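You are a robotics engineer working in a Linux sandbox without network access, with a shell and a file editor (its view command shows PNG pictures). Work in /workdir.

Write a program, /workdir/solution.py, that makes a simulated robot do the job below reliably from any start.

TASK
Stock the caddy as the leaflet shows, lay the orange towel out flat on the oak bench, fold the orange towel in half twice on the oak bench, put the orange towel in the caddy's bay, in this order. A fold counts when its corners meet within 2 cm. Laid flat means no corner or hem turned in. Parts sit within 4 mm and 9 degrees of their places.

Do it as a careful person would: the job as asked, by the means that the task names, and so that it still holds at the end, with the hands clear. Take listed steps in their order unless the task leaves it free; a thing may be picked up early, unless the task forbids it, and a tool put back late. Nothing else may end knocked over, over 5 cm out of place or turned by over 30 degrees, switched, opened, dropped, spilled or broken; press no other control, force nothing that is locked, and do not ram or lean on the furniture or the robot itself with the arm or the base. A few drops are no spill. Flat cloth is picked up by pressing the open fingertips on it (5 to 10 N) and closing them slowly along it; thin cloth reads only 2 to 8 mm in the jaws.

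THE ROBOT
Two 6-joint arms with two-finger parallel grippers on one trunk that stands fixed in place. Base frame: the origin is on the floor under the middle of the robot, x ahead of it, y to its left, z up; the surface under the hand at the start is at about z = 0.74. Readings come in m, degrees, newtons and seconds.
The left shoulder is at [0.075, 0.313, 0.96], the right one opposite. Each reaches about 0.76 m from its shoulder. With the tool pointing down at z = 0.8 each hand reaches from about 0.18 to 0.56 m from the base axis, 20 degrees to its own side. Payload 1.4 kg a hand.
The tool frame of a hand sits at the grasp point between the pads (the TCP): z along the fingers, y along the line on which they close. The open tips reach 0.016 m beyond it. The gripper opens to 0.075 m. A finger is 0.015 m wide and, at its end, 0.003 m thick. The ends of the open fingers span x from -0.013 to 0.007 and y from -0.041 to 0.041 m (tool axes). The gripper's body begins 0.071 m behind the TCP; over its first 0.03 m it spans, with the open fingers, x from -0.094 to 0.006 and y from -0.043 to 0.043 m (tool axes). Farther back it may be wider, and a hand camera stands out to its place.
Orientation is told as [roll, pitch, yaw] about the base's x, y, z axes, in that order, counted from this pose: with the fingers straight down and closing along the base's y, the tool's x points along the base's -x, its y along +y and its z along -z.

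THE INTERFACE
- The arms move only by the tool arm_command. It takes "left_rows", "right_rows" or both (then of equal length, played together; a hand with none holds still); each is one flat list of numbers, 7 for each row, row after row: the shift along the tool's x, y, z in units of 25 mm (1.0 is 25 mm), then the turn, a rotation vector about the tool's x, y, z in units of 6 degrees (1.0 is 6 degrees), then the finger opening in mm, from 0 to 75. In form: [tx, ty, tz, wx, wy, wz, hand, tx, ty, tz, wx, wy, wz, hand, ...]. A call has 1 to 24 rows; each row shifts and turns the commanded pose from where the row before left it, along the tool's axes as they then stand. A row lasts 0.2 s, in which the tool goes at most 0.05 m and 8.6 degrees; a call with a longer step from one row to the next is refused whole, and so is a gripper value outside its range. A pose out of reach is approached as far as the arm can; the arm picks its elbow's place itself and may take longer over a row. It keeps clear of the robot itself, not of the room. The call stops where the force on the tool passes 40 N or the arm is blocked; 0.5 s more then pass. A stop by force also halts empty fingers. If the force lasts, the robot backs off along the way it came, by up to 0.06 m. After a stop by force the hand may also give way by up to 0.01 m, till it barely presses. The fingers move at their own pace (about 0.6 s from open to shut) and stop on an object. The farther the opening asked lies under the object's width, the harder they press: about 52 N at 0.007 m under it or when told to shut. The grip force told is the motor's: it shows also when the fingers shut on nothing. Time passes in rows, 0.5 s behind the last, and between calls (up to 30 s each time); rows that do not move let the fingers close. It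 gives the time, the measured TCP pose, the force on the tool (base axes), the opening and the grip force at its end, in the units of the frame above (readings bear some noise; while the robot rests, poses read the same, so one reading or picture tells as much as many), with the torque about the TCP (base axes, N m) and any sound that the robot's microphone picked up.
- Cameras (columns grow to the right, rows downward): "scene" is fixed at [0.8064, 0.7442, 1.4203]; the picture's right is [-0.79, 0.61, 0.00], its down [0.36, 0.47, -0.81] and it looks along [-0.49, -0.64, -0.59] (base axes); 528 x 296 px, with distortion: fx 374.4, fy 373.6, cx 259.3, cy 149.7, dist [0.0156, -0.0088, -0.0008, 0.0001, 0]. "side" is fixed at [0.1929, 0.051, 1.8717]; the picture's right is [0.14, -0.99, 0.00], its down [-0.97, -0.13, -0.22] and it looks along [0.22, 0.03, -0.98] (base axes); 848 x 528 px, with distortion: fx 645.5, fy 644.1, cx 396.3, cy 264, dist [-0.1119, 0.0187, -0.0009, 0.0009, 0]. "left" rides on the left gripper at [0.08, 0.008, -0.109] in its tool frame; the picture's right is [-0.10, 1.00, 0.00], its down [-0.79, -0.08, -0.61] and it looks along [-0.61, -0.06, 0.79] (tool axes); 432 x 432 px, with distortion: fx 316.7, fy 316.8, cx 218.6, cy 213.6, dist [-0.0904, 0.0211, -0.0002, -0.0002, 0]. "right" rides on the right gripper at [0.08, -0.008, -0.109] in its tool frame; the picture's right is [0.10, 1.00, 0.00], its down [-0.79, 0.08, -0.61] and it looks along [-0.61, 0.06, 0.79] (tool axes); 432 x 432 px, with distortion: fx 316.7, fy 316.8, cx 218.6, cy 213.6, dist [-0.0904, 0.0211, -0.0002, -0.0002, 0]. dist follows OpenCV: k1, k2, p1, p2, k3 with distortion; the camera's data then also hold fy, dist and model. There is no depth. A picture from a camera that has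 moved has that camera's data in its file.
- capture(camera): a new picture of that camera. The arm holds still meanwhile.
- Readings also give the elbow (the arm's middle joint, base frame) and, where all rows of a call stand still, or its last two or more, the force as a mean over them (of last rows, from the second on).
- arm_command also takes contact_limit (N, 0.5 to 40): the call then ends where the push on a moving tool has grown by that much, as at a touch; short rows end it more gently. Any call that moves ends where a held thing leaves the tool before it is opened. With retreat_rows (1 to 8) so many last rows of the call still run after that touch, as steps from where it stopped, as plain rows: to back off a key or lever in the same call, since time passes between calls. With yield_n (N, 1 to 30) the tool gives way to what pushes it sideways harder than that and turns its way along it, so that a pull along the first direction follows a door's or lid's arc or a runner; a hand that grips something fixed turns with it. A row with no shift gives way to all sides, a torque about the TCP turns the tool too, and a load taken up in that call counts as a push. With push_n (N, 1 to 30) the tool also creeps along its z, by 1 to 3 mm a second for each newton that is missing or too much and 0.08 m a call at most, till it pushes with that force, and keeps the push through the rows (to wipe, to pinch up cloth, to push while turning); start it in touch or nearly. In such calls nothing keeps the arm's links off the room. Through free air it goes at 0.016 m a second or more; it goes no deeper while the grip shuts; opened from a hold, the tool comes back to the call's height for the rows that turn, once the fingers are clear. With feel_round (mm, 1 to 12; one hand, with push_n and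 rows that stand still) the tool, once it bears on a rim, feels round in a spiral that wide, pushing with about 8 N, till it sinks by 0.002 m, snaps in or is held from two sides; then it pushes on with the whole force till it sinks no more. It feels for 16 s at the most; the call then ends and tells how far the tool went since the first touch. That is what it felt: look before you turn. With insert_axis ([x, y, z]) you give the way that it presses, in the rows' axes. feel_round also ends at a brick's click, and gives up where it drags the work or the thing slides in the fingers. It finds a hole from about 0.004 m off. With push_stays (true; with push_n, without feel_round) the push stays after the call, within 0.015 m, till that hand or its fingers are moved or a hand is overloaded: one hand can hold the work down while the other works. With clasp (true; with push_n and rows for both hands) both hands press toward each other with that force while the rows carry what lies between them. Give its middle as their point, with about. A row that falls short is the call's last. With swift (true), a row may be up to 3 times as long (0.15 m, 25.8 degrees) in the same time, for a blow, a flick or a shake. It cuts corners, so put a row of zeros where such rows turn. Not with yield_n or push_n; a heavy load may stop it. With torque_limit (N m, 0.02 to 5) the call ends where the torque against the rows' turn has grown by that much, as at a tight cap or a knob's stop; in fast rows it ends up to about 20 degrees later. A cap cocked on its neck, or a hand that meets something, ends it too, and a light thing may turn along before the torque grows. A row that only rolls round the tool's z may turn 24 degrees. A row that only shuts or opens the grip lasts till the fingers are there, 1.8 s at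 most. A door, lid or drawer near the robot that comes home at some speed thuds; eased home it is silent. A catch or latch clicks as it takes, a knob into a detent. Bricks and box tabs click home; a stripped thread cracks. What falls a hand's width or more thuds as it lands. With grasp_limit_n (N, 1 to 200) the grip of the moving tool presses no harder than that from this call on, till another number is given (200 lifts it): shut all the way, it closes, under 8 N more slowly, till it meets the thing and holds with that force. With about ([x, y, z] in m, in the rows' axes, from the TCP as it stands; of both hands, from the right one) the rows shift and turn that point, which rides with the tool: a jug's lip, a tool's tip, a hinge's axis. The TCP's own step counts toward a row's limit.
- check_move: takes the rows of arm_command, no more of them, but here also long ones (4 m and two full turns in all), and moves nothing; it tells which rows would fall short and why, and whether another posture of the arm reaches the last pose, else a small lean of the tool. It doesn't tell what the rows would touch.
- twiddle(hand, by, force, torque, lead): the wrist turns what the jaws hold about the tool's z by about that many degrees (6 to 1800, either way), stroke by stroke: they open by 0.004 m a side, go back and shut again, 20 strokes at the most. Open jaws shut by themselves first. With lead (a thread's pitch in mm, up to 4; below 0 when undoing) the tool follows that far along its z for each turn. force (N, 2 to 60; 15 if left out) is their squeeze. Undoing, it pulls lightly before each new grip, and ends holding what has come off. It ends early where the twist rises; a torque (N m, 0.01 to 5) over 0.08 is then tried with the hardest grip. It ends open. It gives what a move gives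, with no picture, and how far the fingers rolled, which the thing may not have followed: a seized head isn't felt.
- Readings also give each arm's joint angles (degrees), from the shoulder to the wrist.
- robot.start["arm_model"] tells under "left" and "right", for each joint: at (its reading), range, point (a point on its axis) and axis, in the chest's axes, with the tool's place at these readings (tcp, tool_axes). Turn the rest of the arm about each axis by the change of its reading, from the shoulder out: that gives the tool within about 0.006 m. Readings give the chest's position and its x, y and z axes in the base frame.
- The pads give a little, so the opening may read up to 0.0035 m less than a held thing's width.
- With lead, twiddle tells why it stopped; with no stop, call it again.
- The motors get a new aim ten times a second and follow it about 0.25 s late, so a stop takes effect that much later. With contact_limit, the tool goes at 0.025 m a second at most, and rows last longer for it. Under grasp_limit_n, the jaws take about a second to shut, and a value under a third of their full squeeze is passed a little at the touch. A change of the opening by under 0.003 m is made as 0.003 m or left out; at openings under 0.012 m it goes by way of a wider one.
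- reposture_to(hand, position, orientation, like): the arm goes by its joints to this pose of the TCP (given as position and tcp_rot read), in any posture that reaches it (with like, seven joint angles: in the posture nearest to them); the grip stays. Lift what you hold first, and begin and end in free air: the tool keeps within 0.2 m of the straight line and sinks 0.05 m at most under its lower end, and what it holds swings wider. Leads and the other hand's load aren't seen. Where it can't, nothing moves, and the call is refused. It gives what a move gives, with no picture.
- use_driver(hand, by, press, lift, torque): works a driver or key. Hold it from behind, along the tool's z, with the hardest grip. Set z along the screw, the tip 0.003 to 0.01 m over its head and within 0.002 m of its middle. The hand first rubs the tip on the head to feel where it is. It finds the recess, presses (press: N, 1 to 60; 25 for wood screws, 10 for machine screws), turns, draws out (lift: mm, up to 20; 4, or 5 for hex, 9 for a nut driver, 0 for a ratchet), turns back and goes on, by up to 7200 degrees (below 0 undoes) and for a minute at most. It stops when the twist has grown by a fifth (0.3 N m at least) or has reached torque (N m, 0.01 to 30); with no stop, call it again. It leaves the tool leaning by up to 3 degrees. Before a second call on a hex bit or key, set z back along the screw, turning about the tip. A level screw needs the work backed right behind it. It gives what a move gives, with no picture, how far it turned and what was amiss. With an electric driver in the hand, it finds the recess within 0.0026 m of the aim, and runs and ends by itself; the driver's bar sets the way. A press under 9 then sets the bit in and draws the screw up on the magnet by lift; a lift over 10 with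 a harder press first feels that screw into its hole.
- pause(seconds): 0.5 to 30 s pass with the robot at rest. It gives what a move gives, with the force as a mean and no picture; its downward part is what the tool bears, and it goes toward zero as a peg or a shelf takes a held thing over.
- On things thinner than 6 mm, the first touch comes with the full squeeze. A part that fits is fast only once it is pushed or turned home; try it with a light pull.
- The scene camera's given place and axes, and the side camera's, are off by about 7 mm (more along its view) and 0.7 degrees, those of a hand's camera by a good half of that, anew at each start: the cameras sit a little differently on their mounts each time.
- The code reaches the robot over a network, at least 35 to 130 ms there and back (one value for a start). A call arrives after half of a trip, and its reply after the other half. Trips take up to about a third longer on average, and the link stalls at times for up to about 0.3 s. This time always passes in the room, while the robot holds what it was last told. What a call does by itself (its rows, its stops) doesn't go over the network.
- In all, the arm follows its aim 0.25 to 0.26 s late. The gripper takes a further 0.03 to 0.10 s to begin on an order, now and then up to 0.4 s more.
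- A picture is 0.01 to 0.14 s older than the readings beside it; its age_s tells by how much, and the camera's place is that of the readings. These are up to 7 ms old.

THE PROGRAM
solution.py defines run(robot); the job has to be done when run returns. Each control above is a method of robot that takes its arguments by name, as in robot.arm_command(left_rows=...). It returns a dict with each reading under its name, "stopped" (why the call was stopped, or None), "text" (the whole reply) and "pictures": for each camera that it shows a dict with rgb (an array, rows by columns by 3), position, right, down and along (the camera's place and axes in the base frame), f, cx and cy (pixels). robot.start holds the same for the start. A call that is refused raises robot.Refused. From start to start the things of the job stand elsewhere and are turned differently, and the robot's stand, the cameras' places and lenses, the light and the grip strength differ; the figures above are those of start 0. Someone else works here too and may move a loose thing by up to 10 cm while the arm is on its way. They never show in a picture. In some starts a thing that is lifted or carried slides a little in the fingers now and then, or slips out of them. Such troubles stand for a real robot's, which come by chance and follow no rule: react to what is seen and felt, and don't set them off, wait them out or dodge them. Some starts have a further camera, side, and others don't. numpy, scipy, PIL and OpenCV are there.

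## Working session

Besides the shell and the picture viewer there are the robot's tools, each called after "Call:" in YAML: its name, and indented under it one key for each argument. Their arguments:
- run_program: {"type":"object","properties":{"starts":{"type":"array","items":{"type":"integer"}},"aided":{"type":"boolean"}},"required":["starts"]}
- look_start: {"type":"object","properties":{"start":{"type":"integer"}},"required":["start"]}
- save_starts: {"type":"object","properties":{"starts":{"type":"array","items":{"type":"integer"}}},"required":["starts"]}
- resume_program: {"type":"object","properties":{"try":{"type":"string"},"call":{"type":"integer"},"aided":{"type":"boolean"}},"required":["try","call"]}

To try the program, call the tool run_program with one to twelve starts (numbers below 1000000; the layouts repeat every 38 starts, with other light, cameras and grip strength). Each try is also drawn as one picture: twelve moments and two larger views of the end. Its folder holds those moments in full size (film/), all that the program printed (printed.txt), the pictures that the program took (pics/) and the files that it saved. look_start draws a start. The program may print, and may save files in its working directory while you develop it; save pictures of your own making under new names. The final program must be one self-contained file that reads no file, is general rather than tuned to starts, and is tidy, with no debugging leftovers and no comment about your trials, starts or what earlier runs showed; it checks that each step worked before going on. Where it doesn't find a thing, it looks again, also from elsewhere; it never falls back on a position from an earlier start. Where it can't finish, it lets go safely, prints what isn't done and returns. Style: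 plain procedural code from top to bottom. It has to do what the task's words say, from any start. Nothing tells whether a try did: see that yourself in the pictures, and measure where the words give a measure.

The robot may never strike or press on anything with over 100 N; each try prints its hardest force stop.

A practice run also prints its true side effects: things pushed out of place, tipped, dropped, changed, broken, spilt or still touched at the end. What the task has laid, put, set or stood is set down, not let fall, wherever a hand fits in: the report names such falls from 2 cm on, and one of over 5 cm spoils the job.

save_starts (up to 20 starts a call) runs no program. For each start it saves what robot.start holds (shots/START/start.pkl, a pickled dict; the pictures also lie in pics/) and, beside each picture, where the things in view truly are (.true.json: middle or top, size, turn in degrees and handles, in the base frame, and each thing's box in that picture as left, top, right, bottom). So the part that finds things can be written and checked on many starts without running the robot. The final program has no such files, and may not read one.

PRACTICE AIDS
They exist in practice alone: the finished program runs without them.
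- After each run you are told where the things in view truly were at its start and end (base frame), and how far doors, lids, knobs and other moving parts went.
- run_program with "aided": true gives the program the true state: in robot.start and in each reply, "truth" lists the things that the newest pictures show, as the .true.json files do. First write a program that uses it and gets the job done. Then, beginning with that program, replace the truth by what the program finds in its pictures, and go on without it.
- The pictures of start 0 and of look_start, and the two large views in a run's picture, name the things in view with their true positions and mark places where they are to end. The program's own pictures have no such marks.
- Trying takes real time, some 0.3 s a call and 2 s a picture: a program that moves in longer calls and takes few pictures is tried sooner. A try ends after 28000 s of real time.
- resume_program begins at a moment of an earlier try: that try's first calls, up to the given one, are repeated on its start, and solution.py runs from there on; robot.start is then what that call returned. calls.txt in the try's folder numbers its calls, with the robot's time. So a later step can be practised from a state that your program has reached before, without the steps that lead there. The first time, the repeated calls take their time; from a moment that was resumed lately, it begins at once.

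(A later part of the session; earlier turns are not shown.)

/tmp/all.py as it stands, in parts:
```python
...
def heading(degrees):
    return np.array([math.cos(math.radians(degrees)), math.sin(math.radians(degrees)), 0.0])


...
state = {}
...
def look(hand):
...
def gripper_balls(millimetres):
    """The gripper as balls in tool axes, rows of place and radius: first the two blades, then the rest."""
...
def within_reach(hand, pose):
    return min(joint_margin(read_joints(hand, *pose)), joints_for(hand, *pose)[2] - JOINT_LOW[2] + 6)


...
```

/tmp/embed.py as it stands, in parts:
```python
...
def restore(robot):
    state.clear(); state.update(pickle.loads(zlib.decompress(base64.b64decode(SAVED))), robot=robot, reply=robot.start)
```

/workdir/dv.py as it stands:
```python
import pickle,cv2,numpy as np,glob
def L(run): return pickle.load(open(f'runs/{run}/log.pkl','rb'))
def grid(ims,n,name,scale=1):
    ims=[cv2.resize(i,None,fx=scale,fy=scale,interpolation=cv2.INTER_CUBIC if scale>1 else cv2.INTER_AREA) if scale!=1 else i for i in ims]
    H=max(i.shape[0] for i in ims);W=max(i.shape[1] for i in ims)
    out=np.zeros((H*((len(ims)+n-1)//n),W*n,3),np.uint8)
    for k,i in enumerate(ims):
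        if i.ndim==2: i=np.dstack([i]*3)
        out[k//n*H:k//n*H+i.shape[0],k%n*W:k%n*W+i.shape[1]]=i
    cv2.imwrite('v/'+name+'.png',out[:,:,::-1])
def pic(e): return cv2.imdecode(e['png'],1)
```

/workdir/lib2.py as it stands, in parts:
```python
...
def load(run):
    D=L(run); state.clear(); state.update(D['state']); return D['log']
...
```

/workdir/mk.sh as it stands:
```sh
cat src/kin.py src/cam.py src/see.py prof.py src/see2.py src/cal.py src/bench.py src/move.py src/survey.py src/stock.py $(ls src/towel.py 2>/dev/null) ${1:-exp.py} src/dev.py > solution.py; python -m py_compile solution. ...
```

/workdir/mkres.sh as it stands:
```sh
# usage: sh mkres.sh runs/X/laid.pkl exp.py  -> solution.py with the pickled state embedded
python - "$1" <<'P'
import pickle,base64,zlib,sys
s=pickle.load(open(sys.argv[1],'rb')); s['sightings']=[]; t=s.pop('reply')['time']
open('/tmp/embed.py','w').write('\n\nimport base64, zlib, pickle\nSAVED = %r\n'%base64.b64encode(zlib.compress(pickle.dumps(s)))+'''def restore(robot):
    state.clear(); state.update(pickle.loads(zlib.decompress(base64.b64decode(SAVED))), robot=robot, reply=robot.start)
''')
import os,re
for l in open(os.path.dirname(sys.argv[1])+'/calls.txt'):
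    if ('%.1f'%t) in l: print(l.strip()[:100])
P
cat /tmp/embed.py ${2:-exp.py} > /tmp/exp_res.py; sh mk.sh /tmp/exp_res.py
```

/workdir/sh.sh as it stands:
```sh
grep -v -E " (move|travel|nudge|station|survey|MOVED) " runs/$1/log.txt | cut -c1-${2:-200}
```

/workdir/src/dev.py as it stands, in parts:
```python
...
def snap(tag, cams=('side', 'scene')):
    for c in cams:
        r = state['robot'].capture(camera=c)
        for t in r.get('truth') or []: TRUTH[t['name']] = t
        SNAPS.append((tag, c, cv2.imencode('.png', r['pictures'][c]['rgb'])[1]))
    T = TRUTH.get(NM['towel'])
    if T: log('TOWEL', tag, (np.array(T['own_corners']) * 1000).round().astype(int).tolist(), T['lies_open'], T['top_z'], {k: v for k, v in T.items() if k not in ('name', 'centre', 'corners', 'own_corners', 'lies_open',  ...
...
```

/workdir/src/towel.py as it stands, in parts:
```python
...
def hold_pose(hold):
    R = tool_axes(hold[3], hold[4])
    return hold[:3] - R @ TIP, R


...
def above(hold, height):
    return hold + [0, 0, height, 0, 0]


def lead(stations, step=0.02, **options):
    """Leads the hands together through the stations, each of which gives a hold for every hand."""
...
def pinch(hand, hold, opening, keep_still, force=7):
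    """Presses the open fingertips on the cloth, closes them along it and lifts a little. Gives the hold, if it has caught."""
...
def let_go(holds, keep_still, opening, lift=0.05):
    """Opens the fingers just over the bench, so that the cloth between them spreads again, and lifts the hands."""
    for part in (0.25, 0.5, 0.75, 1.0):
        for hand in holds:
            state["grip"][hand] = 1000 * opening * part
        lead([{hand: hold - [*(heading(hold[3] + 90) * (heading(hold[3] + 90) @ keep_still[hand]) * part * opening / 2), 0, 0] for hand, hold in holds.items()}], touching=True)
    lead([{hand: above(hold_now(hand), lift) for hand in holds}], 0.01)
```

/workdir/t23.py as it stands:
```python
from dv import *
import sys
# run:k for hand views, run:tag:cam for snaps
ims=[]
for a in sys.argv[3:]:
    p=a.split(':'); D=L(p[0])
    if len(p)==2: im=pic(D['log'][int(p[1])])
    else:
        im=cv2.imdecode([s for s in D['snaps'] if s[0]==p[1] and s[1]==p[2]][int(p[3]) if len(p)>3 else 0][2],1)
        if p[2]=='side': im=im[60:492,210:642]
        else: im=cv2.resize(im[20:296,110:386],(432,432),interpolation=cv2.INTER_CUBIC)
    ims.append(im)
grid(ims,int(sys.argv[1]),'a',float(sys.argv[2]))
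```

View /workdir/v/a.png

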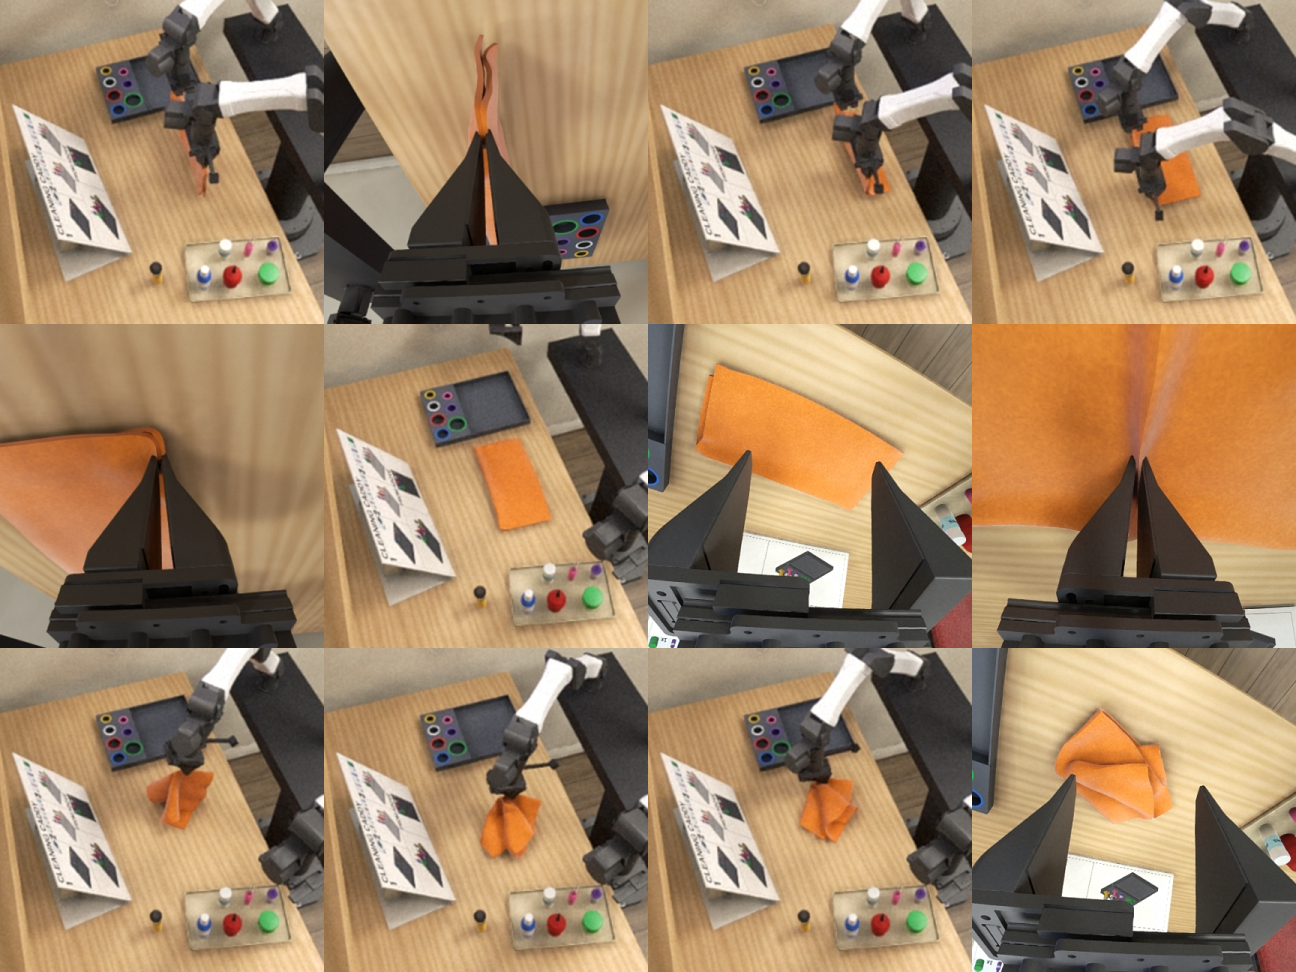

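```bash
cd /workdir && cp exp.py exp_t3.py
cat > exp.py <<'E'


def run(robot):
    restore(robot)
    for k, (force, opening, tilt, x) in enumerate(((14, 0.06, 10, 0.41), (24, 0.06, 10, 0.41), (14, 0.06, 30, 0.41), (24, 0.04, 30, 0.41))):
        hold = np.array([x, 0.0, 0.746, 0.0, tilt])
        snap('%dbefore' % k, ('scene',))
        caught = pinch('right', hold, opening, np.zeros(3), force)
        snap('%dpinched' % k, ('scene',))
        if caught is not None:
            lead([{'right': above(caught, 0.06)}], 0.012); snap('%dup' % k, ('scene',)); look('right')
            lead([{'right': above(caught, 0.004)}], 0.008)
            let_go({'right': above(caught, 0.001)}, {'right': np.zeros(3)}, 0.075)
    snap('end')
E
sh mkres.sh runs/020_start12/fold1.pkl
```

```text
230 341.9 s arm_command
```

Call:
resume_program:
  try: "020_start12"
  call: 230
  aided: true

```text
start 12: the program ran to its end; ended at 476 s after 101 calls; force stops 0; side effects: none; picture: runs/021_start12/film.png
truly, at the start (base frame, m): grey cleaning caddy middle [0.472, -0.315, 0.754], turned -90.0 degrees; blue screen spray middle [0.529, 0.396, 0.808], turned -103.0 degrees; red air blower middle [0.456, 0.411, 0.808], turned -103.0 degrees; white swab tube middle [0.449, 0.339, 0.787], turned -103.0 degrees; yellow key brush middle [0.64, 0.346, 0.794], turned 19.0 degrees; green gel tub middle [0.363, 0.432, 0.772], turned -103.0 degrees; purple lube bottle middle [0.325, 0.367, 0.786], turned -103.0 degrees; pink keycap puller middle [0.386, 0.353, 0.798], turned -103.0 degrees; orange towel middle [0.451, 0.13, 0.756], its own corners [[0.409, 0.166, 0.743], [0.388, 0.025, 0.747], [0.578, 0.088, 0.743], [0.524, 0.277, 0.76]], 44% lying open; oak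 bench top [0.658, 0.03, 0.74], turned -90.0 degrees; caddy's bay top [0.413, -0.316, 0.746], turned -90.0 degrees; beige supplies tray middle [0.429, 0.382, 0.746], turned -103.0 degrees
truly, at the end (base frame, m): grey cleaning caddy middle [0.472, -0.315, 0.754], turned -90.0 degrees; blue screen spray middle [0.529, 0.396, 0.808], turned -103.0 degrees; red air blower middle [0.456, 0.411, 0.808], turned -103.0 degrees; white swab tube middle [0.449, 0.339, 0.787], turned -103.0 degrees; yellow key brush middle [0.64, 0.346, 0.794], turned 19.0 degrees; green gel tub middle [0.363, 0.432, 0.772], turned -103.0 degrees; purple lube bottle middle [0.325, 0.367, 0.786], turned -103.0 degrees; pink keycap puller middle [0.386, 0.353, 0.798], turned -103.0 degrees; orange towel middle [0.43, -0.001, 0.748], its own corners [[0.312, 0.114, 0.743], [0.365, -0.131, 0.747], [0.403, -0.168, 0.746], [0.335, 0.116, 0.743]], 48% lying open; oak bench top [0.658, 0.03, 0.74], turned -90.0 degrees; caddy's bay top [0.413, -0.316, 0.746], turned -90.0 degrees; beige supplies tray middle [0.429, 0.382, 0.746], turned -103.0 degrees; caddy leaflet middle [0.808, 0.056, 0.873], turned -83.0 degrees
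```

```bash
cd /workdir && export OMP_NUM_THREADS=1 && sh sh.sh 021_start12 130 && python t23.py 4 0.75 021_start12:0up:scene 021_start12:1up:scene 021_start12:2up:scene 021_start12:3up:scene 021_start12:0 021_start12:1 021_start12:2 021_start12:3
```

```text
341 #0 TOWEL 0before [[372, 168, 747], [366, -148, 746], [387, -155, 743], [384, 158, 743]] 0.51 0.762 
359 #0 pressed right [ 2.7 -0.4 -4.2] [1.0, 1.1, 14.8] 
366 #0 closed right 0.06 [ 2.6 -2.8 -4.2] [0.8, 0.7, 17.4] 0.0095 
368 #0 TOWEL 0pinched [[357, 134, 747], [356, -120, 745], [375, -132, 743], [370, 125, 743]] 0.44 0.777 
370 #0 TOWEL 0up [[352, 116, 747], [348, -100, 746], [367, -112, 743], [365, 107, 743]] 0.39 0.82 
379 #1 TOWEL 1before [[357, 155, 747], [361, -148, 746], [383, -156, 743], [370, 145, 743]] 0.51 0.763 
392 #1 pressed right [ 1.4  0.4 -7. ] [-1.1, -1.3, 25.5] 
399 #1 closed right 0.06 [ 0.2 -1.3 -7.6] [-0.2, 0.8, 26.7] 0.0074 
401 #1 TOWEL 1pinched [[337, 116, 746], [354, -111, 746], [377, -133, 744], [352, 113, 743]] 0.42 0.783 
403 #1 TOWEL 1up [[329, 93, 743], [357, -104, 746], [381, -124, 744], [348, 101, 743]] 0.38 0.82 
412 #2 TOWEL 2before [[327, 126, 743], [368, -144, 746], [396, -160, 744], [347, 130, 743]] 0.46 0.774 
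428 #2 pressed right [-3.6  0.2 -4. ] [-0.6, -1.5, 16.2] 
434 #2 closed right 0.06 [-3.2  2.8 -3.9] [-0.1, 0.3, 14.5] 0.0088 
436 #2 TOWEL 2pinched [[324, 108, 743], [360, -107, 748], [387, -143, 747], [346, 112, 743]] 0.42 0.784 
438 #2 TOWEL 2up [[318, 88, 743], [356, -91, 748], [388, -132, 747], [340, 92, 743]] 0.37 0.827 
447 #3 TOWEL 3before [[316, 123, 743], [368, -130, 748], [406, -164, 748], [338, 123, 743]] 0.47 0.77 
459 #3 pressed right [-8.2 -4.4 -8.3] [0.3, 1.0, 24.9] 
462 #3 closed right 0.04 [-7.6 -4.1 -8.3] [-0.5, 0.4, 24.2] 0.0035 
464 #3 TOWEL 3pinched [[314, 114, 743], [358, -116, 748], [392, -154, 747], [337, 115, 743]] 0.46 0.775 
466 #3 TOWEL 3up [[313, 108, 743], [357, -116, 747], [392, -154, 747], [335, 113, 743]] 0.45 0.817 
475 #4 TOWEL end [[312, 114, 743], [365, -131, 747], [403, -168, 746], [335, 116, 743]] 0.48 0.767 
475 #4 END real 451 cpu 3
```

View /workdir/v/a.png

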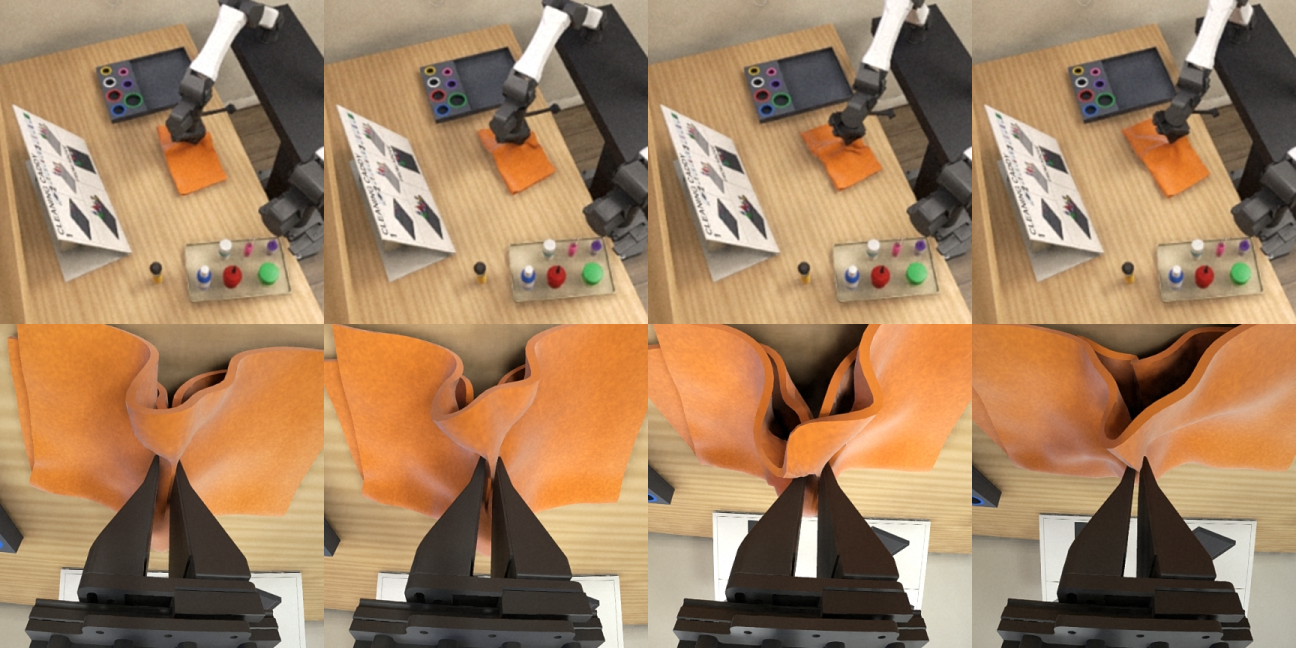

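```bash
cd /workdir && export OMP_NUM_THREADS=1
cat > t36.py <<'E'
exec(open('lib2.py').read())
D=load('020_start12')
state['things']={}
for hand,s in (('right',-1),):
  for yaw in (30,0,-20,-40,-60,-90,90,120,150):
    print('yaw',yaw)
    for y in (0.05,-0.05,-0.15,-0.3):
        print('  y',y,[int(within_reach(hand,hold_pose(np.array([x,y,0.746,yaw,-34])-[*(0.05*heading(yaw)),0,0]))) for x in np.arange(0.26,0.58,0.04)])
b=np.vstack(gripper_balls(60)); p,R=hold_pose(np.array([0,0,0,0,-34.])); P=p+b[:,:3]@R.T; k=np.argsort(P[:,2]-b[:,3]); print(np.unique(np.abs(np.column_stack([P,b[:,3]])[k[:70]].round(3)),axis=0)[::3])
E
python t36.py
```

```text
yaw 30
  y 0.05 [-8, -23, -23, -24, -24, -24, -25, -25]
  y -0.05 [12, 5, -3, -21, -24, -25, -25, -25]
  y -0.15 [23, 17, 10, 2, -9, -24, -24, -24]
  y -0.3 [35, 28, 22, 14, 6, -6, -23, -23]
yaw 0
  y 0.05 [12, 2, -23, -23, -23, -23, -23, -23]
  y -0.05 [23, 16, 7, -4, -23, -23, -23, -23]
  y -0.15 [29, 22, 14, 6, -5, -23, -24, -24]
  y -0.3 [31, 25, 18, 10, 0, -15, -24, -25]
yaw -20
  y 0.05 [30, 21, 10, -23, -23, -23, -23, -23]
  y -0.05 [36, 28, 19, 10, -3, -23, -23, -23]
  y -0.15 [37, 30, 22, 14, 3, -17, -23, -23]
  y -0.3 [33, 26, 19, 12, 2, -11, -23, -23]
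yaw -40
  y 0.05 [22, 27, 31, 23, -5, -23, -23, -23]
  y -0.05 [36, 40, 36, 27, 17, 0, -23, -23]
  y -0.15 [38, 41, 34, 26, 17, 6, -23, -23]
  y -0.3 [37, 31, 25, 18, 10, 0, -23, -23]
yaw -60
  y 0.05 [-2, 2, 7, 11, 14, 8, -23, -23]
  y -0.05 [13, 17, 21, 25, 27, 29, 5, -23]
  y -0.15 [27, 37, 40, 42, 34, 26, 14, -23]
  y -0.3 [34, 39, 34, 28, 21, 13, 0, -23]
yaw -90
  y 0.05 [-39, -33, -29, -25, -22, -19, -16, -14]
  y -0.05 [-25, -19, -15, -11, -8, -6, -4, -2]
  y -0.15 [0, 2, 5, 6, 8, 9, 10, 11]
  y -0.3 [21, 29, 38, 39, 36, 35, 33, 22]
yaw 90
  y 0.05 [-8, -23, -23, -23, -23, -23, -23, -23]
  y -0.05 [17, 14, 10, 5, -4, -23, -23, -23]
  y -0.15 [35, 32, 29, 26, 21, 14, 3, -23]
  y -0.3 [20, 29, 38, 39, 37, 36, 33, 22]
yaw 120
  y 0.05 [11, 9, 6, -5, -23, -23, -23, -23]
  y -0.05 [33, 33, 32, 31, 28, 23, 5, -23]
  y -0.15 [35, 40, 38, 33, 28, 24, 21, 18]
  y -0.3 [4, 11, 7, 4, 1, 0, -1, -2]
yaw 150
  y 0.05 [37, 30, 25, 19, 14, 10, 2, -23]
  y -0.05 [31, 23, 16, 10, 5, 0, -3, -6]
  y -0.15 [18, 10, 2, -3, -8, -12, -15, -18]
  y -0.3 [-23, -28, -31, -33, -35, -36, -37, -37]
[[0.002 0.03  0.001 0.   ]
 [0.005 0.033 0.003 0.   ]
 [0.017 0.03  0.    0.   ]
 [0.029 0.034 0.008 0.   ]
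 [0.04  0.03  0.008 0.   ]
 [0.046 0.035 0.007 0.   ]
 [0.057 0.03  0.008 0.   ]
 [0.063 0.036 0.007 0.   ]
 [0.08  0.03  0.007 0.   ]
 [0.085 0.046 0.001 0.   ]
 [0.098 0.044 0.011 0.004]
 [0.099 0.048 0.004 0.   ]]
```

```bash
cd /workdir && ls && wc -l src/*.py exp*.py
```

```text
D.pkl
__pycache__
ba.py
dv.py
exp.py
exp_collect.py
exp_rep.py
exp_t1.py
exp_t2.py
exp_t3.py
lib.py
lib2.py
mk.sh
mkres.sh
mont.py
pics
prof.py
runs
sh.sh
shots
solution.py
src
start0
t1.py
t10.py
t11.py
t12.py
t13.py
t14.py
t15.py
t16.py
t17.py
t18.py
t19.py
t2.py
t20.py
t21.py
t22.py
t23.py
t24.py
t25.py
t26.py
t27.py
t28.py
t29.py
t3.py
t30.py
t31.py
t32.py
t33.py
t34.py
t35.py
t36.py
t4.py
t5.py
t6.py
t7.py
t8.py
t9.py
towel_v1.py
tt.py
v
    75 src/bench.py
   175 src/cal.py
    43 src/cam.py
    57 src/dev.py
    56 src/devmore.py
    63 src/devmotion.py
    96 src/kin.py
   333 src/move.py
    46 src/see.py
   231 src/see2.py
   414 src/stock.py
   201 src/survey.py
   213 src/towel.py
    14 exp.py
    47 exp_collect.py
    45 exp_rep.py
    51 exp_t1.py
    67 exp_t2.py
    43 exp_t3.py
  2270 total
```

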